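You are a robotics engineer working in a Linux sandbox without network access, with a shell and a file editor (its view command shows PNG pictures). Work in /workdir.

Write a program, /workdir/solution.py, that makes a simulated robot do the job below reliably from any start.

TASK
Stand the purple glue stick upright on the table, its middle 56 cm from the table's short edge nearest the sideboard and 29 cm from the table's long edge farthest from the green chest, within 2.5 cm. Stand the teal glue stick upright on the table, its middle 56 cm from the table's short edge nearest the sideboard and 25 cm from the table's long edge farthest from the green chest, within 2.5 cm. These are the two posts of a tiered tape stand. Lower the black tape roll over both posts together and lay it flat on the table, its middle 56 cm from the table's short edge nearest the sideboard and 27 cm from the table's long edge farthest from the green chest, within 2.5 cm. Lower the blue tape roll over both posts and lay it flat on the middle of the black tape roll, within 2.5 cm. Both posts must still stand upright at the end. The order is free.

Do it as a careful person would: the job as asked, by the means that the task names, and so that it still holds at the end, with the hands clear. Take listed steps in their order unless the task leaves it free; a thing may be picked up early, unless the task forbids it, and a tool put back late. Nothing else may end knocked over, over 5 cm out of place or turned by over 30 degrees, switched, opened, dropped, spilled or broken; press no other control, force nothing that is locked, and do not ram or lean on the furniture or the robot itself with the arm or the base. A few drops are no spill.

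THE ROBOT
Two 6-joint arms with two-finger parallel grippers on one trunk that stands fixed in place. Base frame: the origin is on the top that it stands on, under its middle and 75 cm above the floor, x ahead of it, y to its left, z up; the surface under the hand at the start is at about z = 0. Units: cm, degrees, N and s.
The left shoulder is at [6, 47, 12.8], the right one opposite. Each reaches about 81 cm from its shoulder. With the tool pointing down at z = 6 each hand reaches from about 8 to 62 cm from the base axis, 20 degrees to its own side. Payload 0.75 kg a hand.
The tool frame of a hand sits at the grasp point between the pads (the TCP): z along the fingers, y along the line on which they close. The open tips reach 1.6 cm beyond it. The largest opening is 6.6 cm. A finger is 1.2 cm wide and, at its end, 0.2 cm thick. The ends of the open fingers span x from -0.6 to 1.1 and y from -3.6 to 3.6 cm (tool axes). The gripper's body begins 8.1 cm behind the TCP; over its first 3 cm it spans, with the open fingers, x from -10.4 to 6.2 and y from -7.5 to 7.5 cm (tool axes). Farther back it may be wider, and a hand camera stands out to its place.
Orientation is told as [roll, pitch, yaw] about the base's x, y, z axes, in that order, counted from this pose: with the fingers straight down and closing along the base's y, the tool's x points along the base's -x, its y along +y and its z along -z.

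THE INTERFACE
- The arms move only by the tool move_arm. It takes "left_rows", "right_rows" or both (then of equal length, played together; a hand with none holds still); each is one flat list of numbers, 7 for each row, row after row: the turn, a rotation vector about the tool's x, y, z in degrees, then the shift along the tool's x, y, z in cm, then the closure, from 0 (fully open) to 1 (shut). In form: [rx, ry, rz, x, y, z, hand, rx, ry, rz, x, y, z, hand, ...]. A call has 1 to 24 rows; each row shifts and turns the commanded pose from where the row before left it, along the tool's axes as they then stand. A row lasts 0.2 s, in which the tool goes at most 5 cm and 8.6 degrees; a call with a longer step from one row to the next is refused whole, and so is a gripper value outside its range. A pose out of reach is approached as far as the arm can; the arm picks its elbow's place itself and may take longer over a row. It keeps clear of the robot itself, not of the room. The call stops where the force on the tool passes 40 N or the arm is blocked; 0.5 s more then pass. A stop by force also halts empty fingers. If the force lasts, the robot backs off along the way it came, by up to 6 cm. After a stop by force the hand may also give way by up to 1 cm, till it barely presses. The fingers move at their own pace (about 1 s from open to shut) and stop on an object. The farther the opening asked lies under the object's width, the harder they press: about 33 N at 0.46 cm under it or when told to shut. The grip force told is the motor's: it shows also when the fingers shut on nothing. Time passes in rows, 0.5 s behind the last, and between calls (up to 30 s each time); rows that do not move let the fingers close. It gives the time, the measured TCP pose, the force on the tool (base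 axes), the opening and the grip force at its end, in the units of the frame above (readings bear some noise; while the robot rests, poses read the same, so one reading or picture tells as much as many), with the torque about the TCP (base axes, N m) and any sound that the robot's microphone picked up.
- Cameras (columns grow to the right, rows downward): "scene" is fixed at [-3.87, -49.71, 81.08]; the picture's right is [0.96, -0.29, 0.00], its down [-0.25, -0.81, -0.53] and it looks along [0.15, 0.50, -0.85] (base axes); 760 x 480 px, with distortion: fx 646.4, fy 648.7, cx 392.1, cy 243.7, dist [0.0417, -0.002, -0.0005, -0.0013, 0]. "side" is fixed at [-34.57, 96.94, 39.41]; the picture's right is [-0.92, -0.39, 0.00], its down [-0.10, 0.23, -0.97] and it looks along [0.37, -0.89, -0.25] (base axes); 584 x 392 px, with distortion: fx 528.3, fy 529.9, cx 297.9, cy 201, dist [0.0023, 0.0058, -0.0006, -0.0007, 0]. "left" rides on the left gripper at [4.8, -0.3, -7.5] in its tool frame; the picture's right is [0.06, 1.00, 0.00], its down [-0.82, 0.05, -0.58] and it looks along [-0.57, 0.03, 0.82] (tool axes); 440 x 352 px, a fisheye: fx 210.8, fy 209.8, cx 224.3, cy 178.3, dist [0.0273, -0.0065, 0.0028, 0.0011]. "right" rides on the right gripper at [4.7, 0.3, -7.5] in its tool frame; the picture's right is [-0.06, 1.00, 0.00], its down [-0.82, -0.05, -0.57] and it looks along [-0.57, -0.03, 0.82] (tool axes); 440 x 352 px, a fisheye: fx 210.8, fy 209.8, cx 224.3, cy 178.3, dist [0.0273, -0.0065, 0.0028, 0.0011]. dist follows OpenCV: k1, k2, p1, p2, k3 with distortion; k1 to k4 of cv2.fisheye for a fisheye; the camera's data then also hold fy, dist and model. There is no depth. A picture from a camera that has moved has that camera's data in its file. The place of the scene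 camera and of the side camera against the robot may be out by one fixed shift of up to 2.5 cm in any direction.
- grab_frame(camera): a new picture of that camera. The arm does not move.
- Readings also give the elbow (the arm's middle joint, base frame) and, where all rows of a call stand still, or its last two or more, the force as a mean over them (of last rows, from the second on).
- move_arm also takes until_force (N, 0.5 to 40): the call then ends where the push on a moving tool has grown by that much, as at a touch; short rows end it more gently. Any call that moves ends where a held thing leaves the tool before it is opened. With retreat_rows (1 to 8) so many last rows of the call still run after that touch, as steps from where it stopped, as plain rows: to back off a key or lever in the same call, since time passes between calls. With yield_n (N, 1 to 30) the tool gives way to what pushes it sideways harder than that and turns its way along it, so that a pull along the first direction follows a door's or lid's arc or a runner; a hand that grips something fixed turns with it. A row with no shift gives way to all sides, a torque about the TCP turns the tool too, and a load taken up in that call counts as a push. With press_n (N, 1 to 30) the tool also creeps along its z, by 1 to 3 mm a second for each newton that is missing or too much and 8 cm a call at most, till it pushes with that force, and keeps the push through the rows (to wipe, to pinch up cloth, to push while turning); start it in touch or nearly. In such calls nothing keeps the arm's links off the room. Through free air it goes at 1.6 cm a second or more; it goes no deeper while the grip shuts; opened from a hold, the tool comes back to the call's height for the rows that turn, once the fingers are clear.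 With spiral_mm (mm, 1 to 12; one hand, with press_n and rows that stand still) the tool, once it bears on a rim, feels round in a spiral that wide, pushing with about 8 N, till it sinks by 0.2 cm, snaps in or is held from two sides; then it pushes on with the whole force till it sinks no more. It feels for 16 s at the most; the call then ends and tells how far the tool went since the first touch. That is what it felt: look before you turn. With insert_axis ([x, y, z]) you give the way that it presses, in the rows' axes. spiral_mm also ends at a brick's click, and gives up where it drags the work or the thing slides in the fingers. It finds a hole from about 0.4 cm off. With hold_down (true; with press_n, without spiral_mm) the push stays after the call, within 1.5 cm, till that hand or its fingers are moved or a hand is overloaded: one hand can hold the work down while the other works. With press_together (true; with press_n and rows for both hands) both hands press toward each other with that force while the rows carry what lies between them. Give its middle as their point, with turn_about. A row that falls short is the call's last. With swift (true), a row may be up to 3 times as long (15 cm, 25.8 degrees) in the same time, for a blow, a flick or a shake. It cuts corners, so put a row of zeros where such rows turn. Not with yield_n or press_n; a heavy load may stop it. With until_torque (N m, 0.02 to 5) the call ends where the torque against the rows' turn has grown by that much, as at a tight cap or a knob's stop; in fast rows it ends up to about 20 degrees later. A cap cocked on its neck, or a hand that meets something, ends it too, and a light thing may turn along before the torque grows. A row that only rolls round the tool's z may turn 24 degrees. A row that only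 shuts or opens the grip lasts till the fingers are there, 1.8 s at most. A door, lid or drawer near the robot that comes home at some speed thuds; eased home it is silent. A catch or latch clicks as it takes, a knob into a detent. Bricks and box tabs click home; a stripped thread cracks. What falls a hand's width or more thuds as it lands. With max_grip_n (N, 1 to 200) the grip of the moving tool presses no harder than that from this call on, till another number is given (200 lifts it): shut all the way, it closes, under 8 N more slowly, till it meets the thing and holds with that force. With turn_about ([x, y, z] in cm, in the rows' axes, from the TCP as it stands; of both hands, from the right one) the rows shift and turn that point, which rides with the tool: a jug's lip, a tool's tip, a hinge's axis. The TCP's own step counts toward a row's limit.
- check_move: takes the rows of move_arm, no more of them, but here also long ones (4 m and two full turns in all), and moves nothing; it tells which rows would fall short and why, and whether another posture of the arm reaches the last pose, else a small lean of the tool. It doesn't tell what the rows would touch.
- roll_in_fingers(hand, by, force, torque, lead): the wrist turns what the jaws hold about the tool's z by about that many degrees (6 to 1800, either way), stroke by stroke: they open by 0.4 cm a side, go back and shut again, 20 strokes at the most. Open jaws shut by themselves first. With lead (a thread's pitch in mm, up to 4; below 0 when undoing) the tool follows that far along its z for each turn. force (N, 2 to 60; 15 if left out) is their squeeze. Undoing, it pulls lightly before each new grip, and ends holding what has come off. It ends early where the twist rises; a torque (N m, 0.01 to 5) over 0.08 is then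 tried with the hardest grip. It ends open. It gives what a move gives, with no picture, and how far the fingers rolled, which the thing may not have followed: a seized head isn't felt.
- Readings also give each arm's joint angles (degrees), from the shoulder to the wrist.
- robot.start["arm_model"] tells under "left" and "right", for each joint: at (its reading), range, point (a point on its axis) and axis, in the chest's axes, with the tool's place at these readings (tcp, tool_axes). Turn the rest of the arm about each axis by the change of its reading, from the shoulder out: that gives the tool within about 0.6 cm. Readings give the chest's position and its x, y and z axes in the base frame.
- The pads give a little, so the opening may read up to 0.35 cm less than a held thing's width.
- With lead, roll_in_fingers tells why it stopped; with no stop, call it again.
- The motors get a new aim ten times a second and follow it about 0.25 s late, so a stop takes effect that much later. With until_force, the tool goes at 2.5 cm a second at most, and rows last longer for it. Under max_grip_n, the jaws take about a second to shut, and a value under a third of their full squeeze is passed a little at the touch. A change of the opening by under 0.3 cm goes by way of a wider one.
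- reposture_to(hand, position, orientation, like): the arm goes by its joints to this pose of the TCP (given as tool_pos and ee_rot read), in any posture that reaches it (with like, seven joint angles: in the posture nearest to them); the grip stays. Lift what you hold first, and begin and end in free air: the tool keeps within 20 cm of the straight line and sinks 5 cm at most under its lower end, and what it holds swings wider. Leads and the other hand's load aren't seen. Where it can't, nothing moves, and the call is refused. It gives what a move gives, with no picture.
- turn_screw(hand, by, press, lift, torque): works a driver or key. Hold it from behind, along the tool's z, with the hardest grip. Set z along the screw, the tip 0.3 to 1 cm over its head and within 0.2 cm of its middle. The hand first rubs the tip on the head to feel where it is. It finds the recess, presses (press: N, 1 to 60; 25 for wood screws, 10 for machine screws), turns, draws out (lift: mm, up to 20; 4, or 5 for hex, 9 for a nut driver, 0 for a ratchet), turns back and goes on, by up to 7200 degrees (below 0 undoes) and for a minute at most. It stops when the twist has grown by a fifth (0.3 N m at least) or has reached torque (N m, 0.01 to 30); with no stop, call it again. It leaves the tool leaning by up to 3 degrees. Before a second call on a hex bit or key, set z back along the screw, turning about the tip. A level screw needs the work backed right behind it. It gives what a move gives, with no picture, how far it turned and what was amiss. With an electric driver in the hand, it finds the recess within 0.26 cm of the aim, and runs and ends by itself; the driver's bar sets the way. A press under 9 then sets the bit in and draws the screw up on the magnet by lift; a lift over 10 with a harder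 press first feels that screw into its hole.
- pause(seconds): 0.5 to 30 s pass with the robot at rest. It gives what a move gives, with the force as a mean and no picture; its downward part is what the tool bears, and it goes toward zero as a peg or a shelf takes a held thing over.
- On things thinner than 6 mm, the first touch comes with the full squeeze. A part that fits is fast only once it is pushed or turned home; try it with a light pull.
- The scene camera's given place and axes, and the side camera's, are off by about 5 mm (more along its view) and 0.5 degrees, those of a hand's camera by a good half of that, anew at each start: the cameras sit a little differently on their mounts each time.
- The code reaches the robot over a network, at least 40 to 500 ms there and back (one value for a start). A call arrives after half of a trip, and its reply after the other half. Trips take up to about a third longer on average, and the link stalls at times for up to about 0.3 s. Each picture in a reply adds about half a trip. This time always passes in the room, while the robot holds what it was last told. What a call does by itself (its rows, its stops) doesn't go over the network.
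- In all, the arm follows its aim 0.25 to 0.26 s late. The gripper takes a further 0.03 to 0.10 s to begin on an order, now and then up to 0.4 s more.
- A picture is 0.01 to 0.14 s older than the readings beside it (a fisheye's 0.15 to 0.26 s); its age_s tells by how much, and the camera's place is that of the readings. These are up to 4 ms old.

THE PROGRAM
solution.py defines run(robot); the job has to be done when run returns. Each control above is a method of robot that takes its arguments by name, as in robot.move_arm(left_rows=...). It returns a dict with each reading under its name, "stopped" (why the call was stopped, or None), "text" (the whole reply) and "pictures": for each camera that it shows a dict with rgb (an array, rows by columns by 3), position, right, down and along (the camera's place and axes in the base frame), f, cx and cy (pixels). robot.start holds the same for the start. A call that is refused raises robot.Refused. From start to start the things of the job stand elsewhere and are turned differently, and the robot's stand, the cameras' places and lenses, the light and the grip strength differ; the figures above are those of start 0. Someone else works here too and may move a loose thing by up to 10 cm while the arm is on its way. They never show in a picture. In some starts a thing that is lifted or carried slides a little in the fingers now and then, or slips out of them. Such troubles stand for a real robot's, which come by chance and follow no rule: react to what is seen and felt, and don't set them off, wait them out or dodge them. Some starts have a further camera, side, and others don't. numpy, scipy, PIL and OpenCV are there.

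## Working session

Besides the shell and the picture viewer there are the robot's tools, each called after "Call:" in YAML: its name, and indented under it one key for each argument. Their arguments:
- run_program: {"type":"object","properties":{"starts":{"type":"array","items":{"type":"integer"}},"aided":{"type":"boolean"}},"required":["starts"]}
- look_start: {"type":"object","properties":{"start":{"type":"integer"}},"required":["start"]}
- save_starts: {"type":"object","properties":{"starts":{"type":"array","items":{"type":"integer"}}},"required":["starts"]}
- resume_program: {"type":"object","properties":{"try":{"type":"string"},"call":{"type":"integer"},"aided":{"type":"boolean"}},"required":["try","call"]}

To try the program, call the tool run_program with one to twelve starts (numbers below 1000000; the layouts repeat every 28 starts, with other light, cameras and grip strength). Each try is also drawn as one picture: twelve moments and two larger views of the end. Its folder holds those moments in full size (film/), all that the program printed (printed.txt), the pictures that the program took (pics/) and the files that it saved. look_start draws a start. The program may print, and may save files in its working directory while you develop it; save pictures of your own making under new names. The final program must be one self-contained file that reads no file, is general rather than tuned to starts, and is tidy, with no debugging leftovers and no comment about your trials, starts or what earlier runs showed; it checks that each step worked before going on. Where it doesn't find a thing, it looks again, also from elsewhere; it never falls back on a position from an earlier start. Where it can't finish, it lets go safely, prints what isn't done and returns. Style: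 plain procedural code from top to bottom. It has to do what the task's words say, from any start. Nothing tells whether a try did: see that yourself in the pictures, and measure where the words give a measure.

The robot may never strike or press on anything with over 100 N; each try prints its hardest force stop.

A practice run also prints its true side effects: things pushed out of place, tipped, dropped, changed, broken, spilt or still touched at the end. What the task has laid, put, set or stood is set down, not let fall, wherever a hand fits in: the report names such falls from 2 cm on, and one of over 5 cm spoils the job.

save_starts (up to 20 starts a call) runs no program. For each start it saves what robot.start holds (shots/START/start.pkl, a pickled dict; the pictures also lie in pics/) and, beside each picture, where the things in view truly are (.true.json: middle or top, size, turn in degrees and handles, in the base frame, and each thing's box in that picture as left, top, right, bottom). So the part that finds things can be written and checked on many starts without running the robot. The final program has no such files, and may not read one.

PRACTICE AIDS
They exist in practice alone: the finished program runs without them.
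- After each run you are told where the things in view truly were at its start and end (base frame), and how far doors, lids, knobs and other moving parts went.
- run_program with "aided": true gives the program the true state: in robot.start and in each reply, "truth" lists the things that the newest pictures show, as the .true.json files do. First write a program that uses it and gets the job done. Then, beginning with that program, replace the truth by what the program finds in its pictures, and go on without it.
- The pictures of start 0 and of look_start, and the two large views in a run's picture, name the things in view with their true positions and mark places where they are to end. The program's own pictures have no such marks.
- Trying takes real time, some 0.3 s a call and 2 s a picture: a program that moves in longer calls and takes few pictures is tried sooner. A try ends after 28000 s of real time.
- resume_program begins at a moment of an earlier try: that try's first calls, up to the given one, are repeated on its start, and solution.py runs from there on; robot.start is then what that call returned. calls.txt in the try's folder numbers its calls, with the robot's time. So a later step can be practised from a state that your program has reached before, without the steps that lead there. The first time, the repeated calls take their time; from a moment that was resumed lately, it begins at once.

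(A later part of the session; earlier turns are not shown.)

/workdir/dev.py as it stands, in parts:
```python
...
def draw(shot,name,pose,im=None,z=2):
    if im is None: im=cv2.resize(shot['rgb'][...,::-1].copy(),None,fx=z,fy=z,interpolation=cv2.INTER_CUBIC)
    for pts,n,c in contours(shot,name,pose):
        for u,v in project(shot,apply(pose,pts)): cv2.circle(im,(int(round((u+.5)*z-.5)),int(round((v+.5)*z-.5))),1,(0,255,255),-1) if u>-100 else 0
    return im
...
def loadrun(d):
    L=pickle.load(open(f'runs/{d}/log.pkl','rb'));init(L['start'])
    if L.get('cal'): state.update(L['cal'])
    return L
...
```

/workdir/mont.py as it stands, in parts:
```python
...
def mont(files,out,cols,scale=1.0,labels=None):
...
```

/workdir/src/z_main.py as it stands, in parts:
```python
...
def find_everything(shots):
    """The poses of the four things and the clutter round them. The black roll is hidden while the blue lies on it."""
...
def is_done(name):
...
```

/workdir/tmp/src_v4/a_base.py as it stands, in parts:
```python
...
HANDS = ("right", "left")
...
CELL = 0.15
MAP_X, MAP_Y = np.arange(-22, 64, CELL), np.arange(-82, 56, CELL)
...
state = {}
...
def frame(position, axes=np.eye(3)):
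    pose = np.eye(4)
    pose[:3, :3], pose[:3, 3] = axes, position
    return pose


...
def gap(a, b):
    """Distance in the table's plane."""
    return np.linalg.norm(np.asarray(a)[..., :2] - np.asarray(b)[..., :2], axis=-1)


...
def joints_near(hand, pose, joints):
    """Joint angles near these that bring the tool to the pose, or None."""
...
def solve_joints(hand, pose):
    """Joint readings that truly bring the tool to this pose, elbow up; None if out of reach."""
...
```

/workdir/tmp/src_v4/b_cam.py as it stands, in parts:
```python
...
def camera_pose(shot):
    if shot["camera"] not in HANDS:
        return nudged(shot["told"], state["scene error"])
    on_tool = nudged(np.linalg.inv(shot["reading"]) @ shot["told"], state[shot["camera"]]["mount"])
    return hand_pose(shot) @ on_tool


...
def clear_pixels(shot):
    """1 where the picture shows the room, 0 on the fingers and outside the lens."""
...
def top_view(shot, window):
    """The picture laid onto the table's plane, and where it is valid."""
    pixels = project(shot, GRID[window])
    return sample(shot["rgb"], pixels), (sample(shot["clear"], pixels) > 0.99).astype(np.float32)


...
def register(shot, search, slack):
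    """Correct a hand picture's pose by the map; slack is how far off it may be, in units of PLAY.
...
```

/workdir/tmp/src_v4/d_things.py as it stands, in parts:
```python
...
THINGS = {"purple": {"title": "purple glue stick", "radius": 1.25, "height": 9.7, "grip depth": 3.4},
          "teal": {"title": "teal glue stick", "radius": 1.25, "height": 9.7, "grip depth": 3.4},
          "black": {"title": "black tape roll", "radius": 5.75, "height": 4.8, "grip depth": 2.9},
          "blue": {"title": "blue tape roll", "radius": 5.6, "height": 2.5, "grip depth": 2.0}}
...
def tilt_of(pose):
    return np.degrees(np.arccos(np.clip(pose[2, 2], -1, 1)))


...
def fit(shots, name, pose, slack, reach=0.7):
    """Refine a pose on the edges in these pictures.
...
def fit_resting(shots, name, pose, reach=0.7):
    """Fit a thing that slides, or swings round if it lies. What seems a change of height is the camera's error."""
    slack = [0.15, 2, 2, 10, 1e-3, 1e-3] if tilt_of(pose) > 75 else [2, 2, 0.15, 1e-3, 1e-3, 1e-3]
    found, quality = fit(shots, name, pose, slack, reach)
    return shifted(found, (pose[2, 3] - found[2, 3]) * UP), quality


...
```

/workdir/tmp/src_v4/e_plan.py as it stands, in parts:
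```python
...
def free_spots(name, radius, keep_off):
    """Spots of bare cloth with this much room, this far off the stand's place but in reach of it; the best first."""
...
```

```bash
cd /workdir && cat src/a_base.py src/b_cam.py
```

```text
"""Build a tiered tape stand: two glue sticks as posts, two tape rolls lowered over them.

The scene camera's picture of the tablecloth serves as a map. Every hand picture is matched
to it, which gives the hand's true pose; the things are then measured in those pictures.
Units are cm and degrees. A pose is a 4 x 4 matrix in the base frame.
"""
import cv2
import numpy as np
from scipy.optimize import least_squares
from scipy.spatial.transform import Rotation

HANDS = ("right", "left")
SIDE = {"right": -1, "left": 1}
UP = np.array([0.0, 0.0, 1.0])
FULL_OPENING = 6.6
PLAY = np.array([0.12, 0.12, 0.08, 0.2, 0.2, 0.8])  # what the joints' play leaves open of a hand's pose

# The map of the table plane.
CELL = 0.15
MAP_X, MAP_Y = np.arange(-22, 64, CELL), np.arange(-82, 56, CELL)
GRID = np.stack(np.meshgrid(MAP_X, MAP_Y, [0.0], indexing="ij"), -1)[:, :, 0]

state = {}


class Trouble(Exception):
    """A step did not work."""


# ---------------------------------------------------------------- geometry

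def unit(v):
    v = np.asarray(v, float)
    return v / np.maximum(np.linalg.norm(v, axis=-1, keepdims=True), 1e-9)


def rotation(vector):
    return cv2.Rodrigues(np.radians(np.asarray(vector, float)))[0]


def turn_of(matrix):
    return Rotation.from_matrix(matrix[:3, :3]).as_rotvec(degrees=True)


def frame(position, axes=np.eye(3)):
    pose = np.eye(4)
    pose[:3, :3], pose[:3, 3] = axes, position
    return pose


def tool_pose(position, yaw=0.0, pitch=0.0, roll=0.0):
    axes = Rotation.from_euler("xyz", [roll, pitch, yaw], degrees=True).as_matrix()
    return frame(position, axes @ np.diag([-1.0, 1.0, -1.0]))


def nudged(pose, change):
    """The pose shifted by change[:3] and turned on the spot by change[3:], in base axes."""
    return frame(pose[:3, 3] + change[:3], rotation(change[3:]) @ pose[:3, :3])


def shifted(pose, shift):
    return frame(pose[:3, 3] + shift, pose[:3, :3])


def change_between(old, new):
    return np.r_[new[:3, 3] - old[:3, 3], turn_of(new[:3, :3] @ old[:3, :3].T)]


def apply(pose, points):
    return np.asarray(points) @ pose[:3, :3].T + pose[:3, 3]


def heading(angle):
    return np.array([np.cos(np.radians(angle)), np.sin(np.radians(angle)), 0.0])


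def gap(a, b):
    """Distance in the table's plane."""
    return np.linalg.norm(np.asarray(a)[..., :2] - np.asarray(b)[..., :2], axis=-1)


# ---------------------------------------------------------------- the arms

def read_arm(start, hand):
    """The arm's chain of turning joints and what it is commanded to."""
    model = start["arm_model"][hand]
    chest = frame(start["chest position"], np.array(start["chest axes"]).T)
    used = [i for i, axis in enumerate(model["axis"]) if np.any(axis)]
    tool_axes = Rotation.from_matrix(np.array(model["tool_axes"]).T).as_matrix()
    return {"used": used,
            "at": np.array(model["at"])[used],
            "range": np.array(model["range"])[used],
            "points": apply(chest, np.array(model["point"])[used]),
            "axes": unit(np.array(model["axis"])[used] @ chest[:3, :3].T),
            "tool": chest @ frame(model["tcp"], tool_axes),
            "command": np.array(start[hand + "_joint angles"])[used],
            "forward lead": np.full(len(used), 0.3),
            "closure": 0.0}


def chain(hand, joints):
    """The tool's pose at these joint angles, and the joints' points and axes."""
    arm = state[hand]
    motion, points, axes = np.eye(4), [], []
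    for point, axis, angle in zip(arm["points"], arm["axes"], joints - arm["at"]):
        points.append(apply(motion, point))
        axes.append(motion[:3, :3] @ axis)
        turn = rotation(axis * angle)
        motion = motion @ frame(point - turn @ point, turn)
    return motion @ arm["tool"], np.array(points), np.array(axes)


def read_joints(hand):
    return np.array(state["reply"][hand + "_joint angles"])[state[hand]["used"]]


def read_pose(hand):
    roll, pitch, yaw = state["reply"][hand + "_ee_rot"]
    return tool_pose(state["reply"][hand + "_tool_pos"], yaw, pitch, roll)


def read_opening(hand):
    return state["reply"][hand + "_grip_width"]


def modelled_pose(hand, joints, reading, offsets):
    """Where the tool is if the joints read wrong by these offsets."""
    return chain(hand, joints + offsets)[0] @ np.linalg.inv(chain(hand, joints)[0]) @ reading


def true_pose(hand):
    arm = state[hand]
    pose = modelled_pose(hand, read_joints(hand), read_pose(hand), arm["offsets"])
    return nudged(pose, arm["drift"])


def joints_near(hand, pose, joints):
    """Joint angles near these that bring the tool to the pose, or None."""
    for _ in range(40):
        reached, points, axes = chain(hand, joints)
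        error = change_between(reached, pose)
        if np.abs(error).max() < 0.01:
            return joints
        jacobian = np.r_[np.radians(np.cross(axes, reached[:3, 3] - points)).T, axes.T]
        step = np.linalg.solve(jacobian.T @ jacobian + 1e-5 * np.eye(6), jacobian.T @ error)
        joints = joints + step * min(1.0, 20 / np.abs(step).max())
    return None


def solve_joints(hand, pose):
    """Joint readings that truly bring the tool to this pose, elbow up; None if out of reach."""
    arm = state[hand]
    away = pose[:3, 3] - 20 * pose[:3, 2] - arm["points"][0]
    guess = np.array([-SIDE[hand] * np.degrees(np.arctan2(away[1], away[0])), 0.0, 90.0, 0.0, 90.0, 0.0])
    start, _, axes = chain(hand, guess)
    guess[5] = change_between(start, pose)[3:] @ axes[5]
    joints = joints_near(hand, pose, guess)
    if joints is None:
        return None
    joints = joints - arm["offsets"]
    joints[5] = (joints[5] + 180) % 360 - 180
    inside = (joints > arm["range"][:, 0] + 3) & (joints < arm["range"][:, 1] - 3)
    return joints if inside.all() and joints[4] > 15 else None


def reaches(hand, pose):
    return solve_joints(hand, pose) is not None


def goal_joints(hand, pose):
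    joints = solve_joints(hand, nudged(pose, -state[hand]["drift"]))
    if joints is None:
        raise Trouble(f"the {hand} hand can't reach {np.round(pose[:3, 3], 1)}")
    return joints


def send(hand, commands):
    """Play these joint commands as rows of tool steps, split where a step is too long."""
    arm, rows = state[hand], []
    for old, new in zip([arm["command"], *commands], commands):
        whole = change_between(chain(hand, old)[0], chain(hand, new)[0])
        parts = int(max(np.linalg.norm(whole[:3]) // 4.5, np.linalg.norm(whole[3:]) // 7.8)) + 1
        points = np.linspace(old, new, parts + 1)
        for before, after in zip(points, points[1:]):
            step = np.linalg.inv(chain(hand, before)[0]) @ chain(hand, after)[0]
            rows.append(([*turn_of(step), *step[:3, 3], arm["closure"]], after))
    for first in range(0, len(rows), 24):
        batch = rows[first:first + 24]
        try:
            state["reply"] = state["robot"].move_arm(**{hand + "_rows": [float(v) for row, _ in batch for v in row]})
        except state["robot"].Refused as refusal:
            raise Trouble(f"a move was refused: {refusal}")
        arm["command"] = batch[-1][1]
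        if state["reply"]["stopped"]:
            arm["command"] = read_joints(hand)
            raise Trouble(state["reply"]["stopped"].split(";")[0])


def dead_band(hand, joints):
    """How far a joint's command must turn back before the joint follows; the shoulder's grows with its lever."""
    points = chain(hand, joints)[1]
    return np.array([0.35, 0.85 + 0.026 * gap(points[4], points[1]), 0.85, 0.25, 0.45, 0.4])


def move(hand, pose, pace=3.0):
    """One straight move toward a true pose, pace cm a row; gives the error that remains.

    Against the friction, each joint's command leads it by as much as it last had to.
    """
    arm = state[hand]
    joints, goal = read_joints(hand), goal_joints(hand, pose)
    start, end = chain(hand, joints)[0][:3, 3], chain(hand, goal)[0][:3, 3]
    count = int(np.ceil(max(1, np.linalg.norm(end - start) / pace, np.abs(goal - joints).max() / (2 * pace + 1))))
    lead, anchor, direction, commands = arm["command"] - joints, joints, np.zeros(6), []
    for share in np.arange(1, count + 1) / count:
        guess = joints + share * (goal - joints)
        aim = joints_near(hand, frame(start + share * (end - start), chain(hand, guess)[0][:3, :3]), guess)
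        aim = guess if aim is None else aim
        moving = np.abs(aim - anchor) > 0.3
        direction, anchor = np.where(moving, np.sign(aim - anchor), direction), np.where(moving, aim, anchor)
        commands.append(aim + np.where(direction, arm["forward lead"] - dead_band(hand, aim) * (direction < 0), lead))
    send(hand, commands)
    lead, band = arm["command"] - read_joints(hand), dead_band(hand, goal)
    resting = np.clip(arm["forward lead"], lead, lead + band)
    arm["forward lead"] = np.where(direction, lead + band * (direction < 0), resting)
    return change_between(pose, true_pose(hand))


def settle(hand, pose, within):
    """Move there and correct until the tool is that near."""
    for _ in range(4):
        error = move(hand, pose)
        note("  settle", error)
        if np.linalg.norm(error[:3]) < within and np.linalg.norm(error[3:]) < 1.2:
            return
    if np.linalg.norm(error[:3]) > 1.0 or np.linalg.norm(error[3:]) > 4:
        raise Trouble(f"the {hand} hand stays short of {np.round(pose[:3, 3], 1)}")


def creep(hand, pose, step):
    """Go there in short steps, each correcting the one before. False if something holds the hand back."""
    way = pose[:3, 3] - true_pose(hand)[:3, 3]
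    for rest in np.linspace(1, 0, int(np.linalg.norm(way) // step) + 2)[1:]:
        for allowed in (0.7, 0.6):
            error = move(hand, shifted(pose, -rest * way), 1.0)
            note("  creep", round(pose[2, 3] - rest * way[2], 2), error, state["reply"][hand + "_force"])
            if -error[:3] @ unit(way) < allowed:
                break
            if allowed < 0.7 or state["reply"][hand + "_force"][2] > 20:
                return False
    return True


def set_opening(hand, width):
    state[hand]["closure"] = float(np.clip(1 - width / FULL_OPENING, 0, 1))
    send(hand, [state[hand]["command"]])
# ---------------------------------------------------------------- pictures

def grab(camera):
    """A picture with the camera's pose. Pictures come late, so the arm must have been at rest for a while."""
    state["reply"] = state["robot"].pause(seconds=0.5)
    shot = dict(state["robot"].grab_frame(camera=camera)["pictures"][camera])
    axes = Rotation.from_matrix(np.array([shot["right"], shot["down"], shot["along"]]).T)
    shot.update(camera=camera, told=frame(shot["position"], axes.as_matrix()))
    if camera in HANDS:
        shot.update(joints=read_joints(camera), reading=read_pose(camera),
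                    opening=read_opening(camera), drift=state[camera]["drift"])
    shot["pose"] = camera_pose(shot)
    shot["clear"] = clear_pixels(shot)
    return shot


def hand_pose(shot):
    pose = modelled_pose(shot["camera"], shot["joints"], shot["reading"], state[shot["camera"]]["offsets"])
    return nudged(pose, shot["drift"])


def camera_pose(shot):
    if shot["camera"] not in HANDS:
        return nudged(shot["told"], state["scene error"])
    on_tool = nudged(np.linalg.inv(shot["reading"]) @ shot["told"], state[shot["camera"]]["mount"])
    return hand_pose(shot) @ on_tool


def project(shot, points, pose=None):
    """Pixels of points in the base frame; far outside the picture if they are not in front."""
    pose = shot["pose"] if pose is None else pose
    x, y, z = np.moveaxis((np.asarray(points, float) - pose[:3, 3]) @ pose[:3, :3], -1, 0)
    k = np.r_[shot.get("dist", []), np.zeros(5)]
    if shot.get("model") == "fisheye":
        radius = np.hypot(x, y) + 1e-9
        angle = np.arctan2(radius, z)
        r2 = angle * angle
        scale = angle * (1 + r2 * (k[0] + r2 * (k[1] + r2 * (k[2] + r2 * k[3])))) / radius
        u, v, hidden = x * scale, y * scale, angle > 1.45
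    else:
        x, y = x / np.maximum(z, 1.0), y / np.maximum(z, 1.0)
        r2 = x * x + y * y
        scale = 1 + r2 * (k[0] + r2 * (k[1] + r2 * k[4]))
        u = x * scale + 2 * k[2] * x * y + k[3] * (r2 + 2 * x * x)
        v = y * scale + 2 * k[3] * x * y + k[2] * (r2 + 2 * y * y)
        hidden = (z < 1) | (r2 > 1.5)
    pixels = np.stack([u * shot["f"] + shot["cx"], v * shot.get("fy", shot["f"]) + shot["cy"]], -1)
    return np.where(hidden[..., None], -1e4, pixels)


def sample(image, pixels):
    """The image's values at these pixels, 0 outside."""
    flat = np.asarray(pixels, np.float32).reshape(-1, 2)
    padded = np.pad(flat, ((0, -len(flat) % 256), (0, 0))).reshape(-1, 256, 2)
    values = cv2.remap(np.asarray(image, np.float32), padded, None, cv2.INTER_LINEAR)
    return values.reshape(-1, *image.shape[2:])[:len(flat)].reshape(*pixels.shape[:-1], *image.shape[2:])


def blur(image, sigma):
    return cv2.GaussianBlur(np.asarray(image, np.float32), (0, 0), sigma)


def paint_hull(mask, shot, points, value, pose=None):
    """Fill the outline that a convex body has in the picture."""
    pixels = project(shot, points, pose)
    pixels = pixels[pixels[:, 0] > -1e3]
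    if len(pixels) > 2:
        cv2.fillConvexPoly(mask, cv2.convexHull(np.rint(pixels).astype(np.int32)), value)


# A finger in sections: z, least and greatest x, inner and outer face from the plane of its tip.
FINGER = [(1.7, -0.7, 0.9, -0.05, 0.3), (-3.4, -1.8, 2.1, 0.1, 2.7), (-6.0, -2.8, 2.4, 0.2, 2.9),
          (-8.0, -3.0, 2.4, 0.3, 2.9)]
# A finger's outline as its camera sees it: x, y from the plane of its tip, z.
FINGER_OUTLINE = np.concatenate([np.linspace((1.3, 1.88, -1.5), (0.85, -0.11, 1.6), 16)[1:-1],
                                 np.linspace((0.85, 0, 1.6), (-0.17, 0, 1.6), 6)[1:-1],
                                 np.linspace((-0.17, 0, 1.6), (-1.5, 0.29, -3), 16)[1:-1]])


def finger_points(opening, side, sections=FINGER):
    return np.array([[x, side * (opening / 2 + y), z]
                     for z, x0, x1, y0, y1 in sections for x in (x0, x1) for y in (y0, y1)])


def clear_pixels(shot):
    """1 where the picture shows the room, 0 on the fingers and outside the lens."""
    mask = np.ones(shot["rgb"].shape[:2], np.uint8)
    if shot["camera"] in HANDS:
        rows, columns = np.indices(mask.shape)
        mask[np.hypot(columns - shot["cx"], rows - shot["cy"]) > 1.1 * shot["f"]] = 0
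        on_tool = np.linalg.inv(hand_pose(shot)) @ shot["pose"]
        for side in (-1, 1):
            for k in range(len(FINGER) - 1):
                paint_hull(mask, shot, finger_points(shot["opening"], side, FINGER[k:k + 2]), 0, on_tool)
    return cv2.erode(mask, np.ones((5, 5), np.uint8)).astype(np.float32)


# ---------------------------------------------------------------- the cloth as a map

def window_round(centre, reach):
    i, j = (centre[0] - MAP_X[0]) / CELL, (centre[1] - MAP_Y[0]) / CELL
    n = reach / CELL
    return np.s_[int(max(0, i - n)):int(max(0, i + n)), int(max(0, j - n)):int(max(0, j + n))]


def top_view(shot, window):
    """The picture laid onto the table's plane, and where it is valid."""
    pixels = project(shot, GRID[window])
    return sample(shot["rgb"], pixels), (sample(shot["clear"], pixels) > 0.99).astype(np.float32)


def pattern(colours, valid):
    """The cloth's stripes in colour and brightness, freed from light and shadow."""
    total = colours.sum(2) + 15
    stripes = np.dstack([colours @ [1, -0.5, -0.5] / total, np.log(total) / 4])
    valid, weight = valid[..., None], blur(valid, 8)[..., None] + 1e-3
    stripes = blur((stripes - blur(stripes * valid, 8) / weight) * valid, 0.7)
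    return (stripes / np.sqrt(blur(stripes ** 2, 12) / weight + 0.008 ** 2)).astype(np.float32)


def without_arms(scenes):
    """One scene picture from several: each part comes from those that show colour there, not a grey arm."""
    pictures = np.array([scene["rgb"] for scene in scenes], np.float32)
    weights = np.array([blur(np.ptp(rgb, axis=2) / (rgb.max(2) + 20), 5) for rgb in pictures])[..., None] ** 6 + 1e-12
    return {**scenes[0], "rgb": (pictures * weights).sum(0) / weights.sum(0)}


def make_map(scene):
    colours, valid = top_view(scene, np.s_[:, :])
    state["map"] = pattern(colours, valid)


def match_patches(shot, search, half=16):
    """Pairs of table points: where a patch of this picture seems to lie, where the map has it."""
    window = window_round(shot["pose"][:3, 3], min(36, 1.5 * shot["pose"][2, 3]))
    colours, valid = top_view(shot, window)
    stripes, cloth, span = pattern(colours, valid), state["map"], half + search
    pairs = []
    for i in range(half, valid.shape[0] - half, half):
        for j in range(half, valid.shape[1] - half, half):
            patch = np.s_[i - half:i + half + 1, j - half:j + half + 1]
            a, b = i + window[0].start, j + window[1].start
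            if valid[patch].mean() < 0.85 or not (span <= a < len(MAP_X) - span and span <= b < len(MAP_Y) - span):
                continue
            likeness = cv2.matchTemplate(cloth[a - span:a + span + 1, b - span:b + span + 1],
                                         stripes[patch], cv2.TM_CCOEFF_NORMED)
            m, n = np.unravel_index(likeness.argmax(), likeness.shape)
            if 0 < m < 2 * search and 0 < n < 2 * search and 0.45 < likeness[m, n]:
                peak = [m + peak_offset(likeness[m - 1:m + 2, n]), n + peak_offset(likeness[m, n - 1:n + 2])]
                pairs.append([*GRID[a, b], *(GRID[a, b, :2] + (np.array(peak) - search) * CELL), 0,
                              likeness[m, n] ** 2])
    pairs = np.array(pairs).reshape(-1, 7)
    return pairs[:, :3], pairs[:, 3:6], pairs[:, 6]


def peak_offset(three):
    return 0.5 * (three[0] - three[2]) / min(three[0] - 2 * three[1] + three[2], -1e-9)


def rays_to(pose, points):
    return (points - pose[:3, 3]) @ pose[:3, :3]


def on_table(pose, rays):
    rays = rays @ pose[:3, :3].T
    return pose[:2, 3] - rays[:, :2] * (pose[2, 3] / rays[:, 2:])


def register(shot, search, slack):
    """Correct a hand picture's pose by the map; slack is how far off it may be, in units of PLAY.

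    Gives the agreeing patches as rays of this camera and points of the map, or None.
    """
    seen, mapped, weights = match_patches(shot, search)
    if len(seen) >= 10 and search > 8:
        agreeing = cv2.findHomography(seen[:, :2], mapped[:, :2], cv2.RANSAC, 0.3,
                                      maxIters=20000, confidence=0.9999)[1].ravel() > 0
        seen, mapped, weights = seen[agreeing], mapped[agreeing], weights[agreeing]
    if len(seen) < 10:
        return None
    rays, tool = rays_to(shot["pose"], seen), hand_pose(shot)
    on_tool = np.linalg.inv(tool) @ shot["pose"]

    def misses(change):
        return on_table(nudged(tool, change) @ on_tool, rays) - mapped[:, :2]

    def residuals(change):
        return np.r_[(misses(change) * weights[:, None] / 0.06).ravel(), change / (slack * PLAY)]

    change = least_squares(residuals, np.zeros(6), loss="soft_l1").x
    change = least_squares(residuals, change, loss="cauchy").x
    agreeing = np.linalg.norm(misses(change), axis=1) < 0.2
    if agreeing.sum() < max(10, 0.4 * len(seen)):
        return None
    shot["drift"] = change_between(nudged(tool, -shot["drift"]), nudged(tool, change))
    shot["pose"] = camera_pose(shot)
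    return rays[agreeing], mapped[agreeing], weights[agreeing]


def adjust(scene, shots, matches):
    """Fit the scene camera's error and the arms' joint offsets and camera mounts to the matches."""
    scene_rays = [rays_to(scene["pose"], mapped) for _, mapped, _ in matches]
    spread = np.r_[[1.5] * 3, [0.5] * 3, np.tile([1, 1, 1, 3, 3, 3] + [0.07] * 3 + [0.3] * 3, 2),
                   np.tile(PLAY, len(shots))]
    expected = np.concatenate([np.zeros(6), *(np.r_[np.zeros(6), state[h]["mount by fingers"]] for h in HANDS),
                               np.zeros(6 * len(shots))])

    def residuals(values):
        state["scene error"] = values[:6]
        for k, hand in enumerate(HANDS):
            state[hand]["offsets"], state[hand]["mount"] = values[6 + 12 * k:18 + 12 * k].reshape(2, 6)
        scene["pose"] = camera_pose(scene)
        parts = [(values - expected) / spread]
        for shot, drift, (rays, _, weights), theirs in zip(shots, values[30:].reshape(-1, 6), matches, scene_rays):
            shot["drift"] = drift
            shot["pose"] = camera_pose(shot)
            miss = on_table(shot["pose"], rays) - on_table(scene["pose"], theirs)
            parts.append((miss * weights[:, None] / 0.1).ravel())
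        return np.concatenate(parts)

    start = np.concatenate([state["scene error"], *(state[h][k] for h in HANDS for k in ("offsets", "mount")),
                            np.zeros(6 * len(shots))])
    residuals(least_squares(residuals, start, x_scale=spread, max_nfev=12, ftol=1e-4).x)
```

```bash
cd /workdir && cat > t30.py <<'E'
# replay the failing final survey of runs/018_start208 with the calibration of runs/019_start208
import sys
from dev import *
exec(open('src/z_main.py').read())
L=loadrun('019_start208');K=L['keep']
ref={h:[s for s in K if s['camera']==h][-1] for h in HANDS}
def load(n,cam,opening=6.6):
    d=json.load(open(f'runs/018_start208/pics/{n}_{cam}.json')); s=dict(d)
    s['rgb']=cv2.imread(f'runs/018_start208/pics/{n}_{cam}.png')[...,::-1].copy()
    axes=Rotation.from_matrix(np.array([s['right'],s['down'],s['along']]).T)
    s.update(camera=cam,told=frame(s['position'],axes.as_matrix()))
    if cam in HANDS:
        on=np.linalg.inv(ref[cam]['reading'])@ref[cam]['told']; rd=s['told']@np.linalg.inv(on)
        j=solve_joints(cam,rd); j=joints_near(cam,rd,j)
        s.update(joints=j,reading=rd,opening=opening,drift=np.zeros(6))
    s['pose']=camera_pose(s); s['clear']=clear_pixels(s)
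    if cam in HANDS:
        m=register(s,6,2) or register(s,14,5); print(n,cam,len(m[0]) if m else 0,s['drift'])
    return s
if __name__=='__main__':
    S=[load(362,'scene')]+[load(n,'right') for n in (365,368,371,374,377,381)]+[load(n,'left') for n in (385,388,391,394)]
    print({k:v[:3,3] for k,v in state['poses'].items()})
    for name in ('blue','purple','teal'):
        p,q=fit(S[1:],name,state['poses'][name],[2,2,2,15,15,1e-3]); print(name,'free',p[:3,3],tilt_of(p),q)
        p,q=fit_resting(S[1:],name,state['poses'][name]); print(name,'rest',p[:3,3],tilt_of(p),q)
    find_everything(S)
    print({k:(v[:3,3],tilt_of(v)) for k,v in state['poses'].items()},[is_done(n) for n in THINGS])
    cl=state['clutter']; im=np.zeros((90*5,140*5,3),np.uint8)
    for p in cl: cv2.circle(im,(int((56-p[1])*5),int((64-p[0])*5)),3,(255,255,255),-1)
    cv2.imwrite('tmp/a.png',im)
E
python3 t30.py
```

```text
365 right 159 [ 0.07 -0.01  0.01 -0.09  0.18  0.01]
368 right 176 [ 0.03  0.01 -0.    0.04  0.14 -0.02]
371 right 155 [-0.04 -0.04 -0.03  0.1   0.08 -0.06]
374 right 186 [ 0.01  0.04 -0.03 -0.15  0.01  0.03]
377 right 133 [ 0.05 -0.05  0.06  0.12  0.2   0.02]
381 right 69 [-0.12  0.04 -0.13 -0.24  0.1  -0.1 ]
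385 left 99 [-0.01 -0.12  0.16 -0.33 -0.12 -0.07]
388 left 159 [ 0.03 -0.02  0.04 -0.24 -0.09  0.05]
391 left 82 [-0.11  0.06  0.07 -0.14 -0.33  0.  ]
394 left 96 [-0.03 -0.05  0.12 -0.13  0.04 -0.02]
{'blue': array([17.44, -5.23,  4.8 ]), 'black': array([17.32, -5.08,  0.  ]), 'purple': array([18.82, -6.43,  0.  ]), 'teal': array([15.96, -6.36,  0.  ])}
blue free [17.42 -5.24  4.83] 0.49676074871418613 0.7393075356415478
blue rest [17.4  -5.25  4.8 ] 2.561320938754782e-06 0.7433808553971487
purple free [18.29 -6.51 -0.05] 3.6943198402230175 0.7097902097902098
purple rest [18.78 -6.38  0.  ] 7.824964720612764e-06 0.6813559322033899
teal free [16.   -4.47  0.18] 12.693262877201283 0.66875
teal rest [15.73 -6.12  0.  ] 1.4787793334710982e-06 0.6274509803921569
  refined blue [17.4  -5.25  4.8 ] [-0. -0.  1.] 0.7413441955193483
  refined purple [18.78 -6.38  0.  ] [ 0. -0.  1.] 0.688135593220339
  refined teal [15.73 -6.09  0.  ] [ 0. -0.  1.] 0.632258064516129
{'blue': (array([17.4 , -5.25,  4.8 ]), np.float64(2.699869328381916e-06)), 'black': (array([17.32, -5.08,  0.  ]), np.float64(3.078324659199975e-06)), 'purple': (array([18.78, -6.38,  0.  ]), np.float64(3.7215130446689415e-06)), 'teal': (array([15.73, -6.09,  0.  ]), np.float64(8.537736462515939e-07))} [np.True_, np.True_, np.True_, np.True_]
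```

```bash
cd /workdir && cat > t31.py <<'E'
from t30 import *
S=[load(362,'scene')]+[load(n,'right') for n in (365,368,371,374,377,381)]+[load(n,'left') for n in (385,388,391,394)]
find_everything(S)
col,valid=top_view(S[0],np.s_[:,:]); im=np.clip(col,0,255).astype(np.uint8)[...,::-1].copy()
def px(p): return (int((p[1]-MAP_Y[0])/CELL),int((p[0]-MAP_X[0])/CELL))
for p in state['clutter']: cv2.circle(im,px(p),2,(255,255,255),-1)
state['poses']['blue']=frame([17.7,-23.2,0])
sp=free_spots('black',5.75,10)
for k,p in enumerate(sp): cv2.circle(im,px(p),4,(0,255,255),-1); cv2.putText(im,str(k),px(p),0,0.5,(0,0,255),2); print(k,p,gap(p,state['clutter']).min()-5.75)
cv2.circle(im,px([26.2,-33.9]),int(5.75/CELL),(0,0,255),2)
cv2.imwrite('tmp/a.png',cv2.resize(im,None,fx=1.4,fy=1.4))
E
python3 t31.py | tail -16
```

```text
  refined teal [15.73 -6.09  0.  ] [ 0. -0.  1.] 0.632258064516129
0 [ 26.3 -33.7   0. ] 1.15651865993296
1 [13.7 10.4  0. ] 7.205693729013392
2 [11.6 14.6  0. ] 8.674978336205774
3 [ 9.5 16.7  0. ] 7.753332921912152
4 [13.7 20.9  0. ] 6.465563842901384
5 [11.6 23.   0. ] 6.264990636700926
6 [ 7.4 16.7  0. ] 5.653946685248819
7 [15.8 14.6  0. ] 5.0666538263918675
8 [ 7.4 14.6  0. ] 4.983126291998991
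9 [ 7.4 12.5  0. ] 4.222462083156737
10 [ 9.5 10.4  0. ] 4.3301785698469395
11 [17.9 12.5  0. ] 2.996427842267872
12 [15.8 25.1  0. ] 3.29488805900872
13 [9.5 8.3 0. ] 2.9964278422681723
14 [38.9 -4.3  0. ] 1.7559976019183656
```

View /workdir/tmp/a.png

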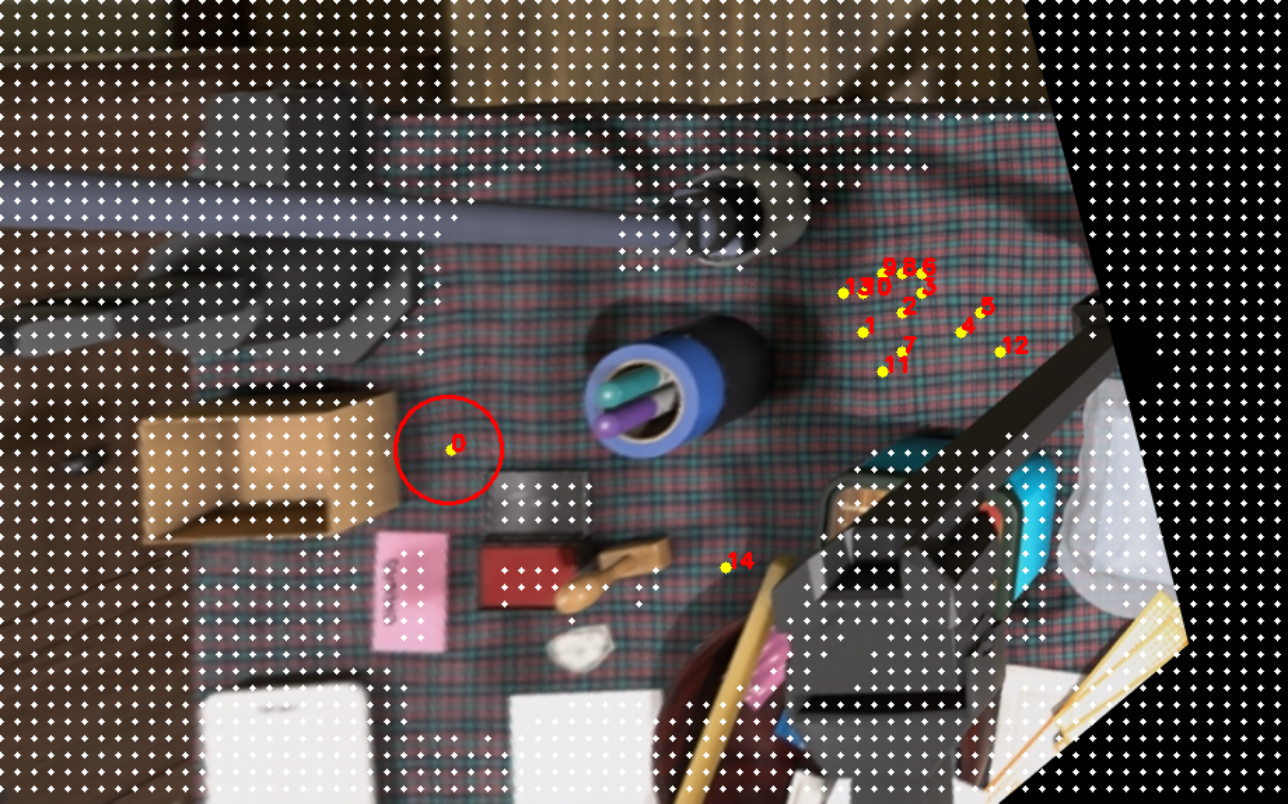

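```bash
cd /workdir && ls runs/018_start208/pics | grep png | awk -F_ '$1>=560 && $1<=830' | sort -n | tr '\n' ' '; cat > t32.py <<'E'
from t30 import *
import os
S=[load(710,'scene')]
fs=sorted((int(os.path.basename(f).split('_')[0]),os.path.basename(f)[:-4].split('_')[1]) for f in glob.glob('runs/018_start208/pics/*.png'))
fs=[f for f in fs if 710<f[0]<765]
S+=[load(n,c) for n,c in fs[:10]]
state['poses']['blue']=frame([17.7,-23.2,0]); state['poses']['black']=frame([26.2,-33.7,0])
p,q=fit(S[1:],'black',state['poses']['black'],[2,2,2,15,15,1e-3]); print('free',p[:3,3],tilt_of(p),q)
find_everything(S)
ims=[]
for n,c in fs[10:]:
    s=load(n,c,3.4); old=state['poses']['black']
    p,q=fit_resting([s],'black',old); print(n,'rest',p[:3,3],q)
    p2,q=fit([s],'black',old,[0.5,0.5,0.5,4,4,1e-3]); print(n,'free',p2[:3,3],p2[:3,2],tilt_of(p2),q)
    ims+= [draw(s,'black',p),draw(s,'black',p2)]
mont(ims,'tmp/a.png',2,0.7)
E
python3 t32.py | tail -22
```

```text
561_right.png 564_right.png 572_right.png 575_right.png 585_right.png 594_right.png 599_right.png 604_right.png 610_right.png 613_right.png 620_right.png 623_right.png 633_right.png 641_right.png 646_right.png 653_right.png 658_right.png 661_right.png 668_right.png 671_right.png 681_right.png 690_right.png 695_right.png 700_right.png 705_scene.png 710_scene.png 713_right.png 716_right.png 719_right.png 722_right.png 725_right.png 728_right.png 731_left.png 734_left.png 737_left.png 741_left.png 747_right.png 753_right.png 758_right.png 765_scene.png 770_scene.png 773_right.png 776_right.png 779_right.png 782_right.png 785_right.png 788_right.png 792_left.png 795_left.png 798_left.png 802_left.png 808_right.png 814_right.png 819_scene.png 824_scene.png 827_right.png 830_right.png 719 right 139 [-0.04  0.   -0.    0.06  0.02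 -0.06]
722 right 157 [ 0.03  0.   -0.01 -0.03  0.03 -0.  ]
725 right 102 [ 0.04 -0.04  0.03  0.33  0.16 -0.02]
728 right 85 [-0.22  0.03 -0.22 -0.22 -0.4  -0.03]
731 left 97 [-0.02 -0.08  0.05 -0.09  0.04 -0.04]
734 left 130 [ 0.07  0.06 -0.08 -0.06 -0.02  0.09]
737 left 137 [ 0.03  0.07  0.   -0.01 -0.02 -0.03]
741 left 159 [-0.01 -0.01  0.03  0.05  0.08  0.  ]
free [ 26.48 -33.6    0.44] 4.6142252034215865 0.8490230905861457
  refined blue [ 17.86 -23.09   0.  ] [-0.  0.  1.] 0.8748728382502543
  refined black [ 26.32 -33.94   0.  ] [-0. -0.  1.] 0.7168784029038112
  refined purple [18.75 -6.4   0.  ] [-0.  0.  1.] 0.763744427934621
  refined teal [15.8  -6.36  0.  ] [0. 0. 1.] 0.7877862595419848
747 right 55 [-0.   -0.19  0.02  0.37  0.08 -0.15]
747 rest [ 26.18 -34.01   0.  ] 0.8
747 free [ 26.43 -33.62   0.5 ] [-0.05 -0.08  1.  ] 5.46780991732462 0.9444444444444444
753 right 22 [ 0.02 -0.01  0.    0.03  0.15  0.23]
753 rest [ 26.21 -33.85   0.  ] 0.7029702970297029
753 free [ 26.41 -33.51   0.49] [-0.03 -0.08  1.  ] 4.764968732051854 0.9494949494949495
758 right 10 [ 0.03 -0.01  0.05  0.03  0.04  0.21]
758 rest [ 26.23 -33.87   0.  ] 0.5376344086021505
758 free [ 26.43 -33.43   0.66] [-0.04 -0.1   0.99] 5.891427436751436 0.7526881720430108
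```

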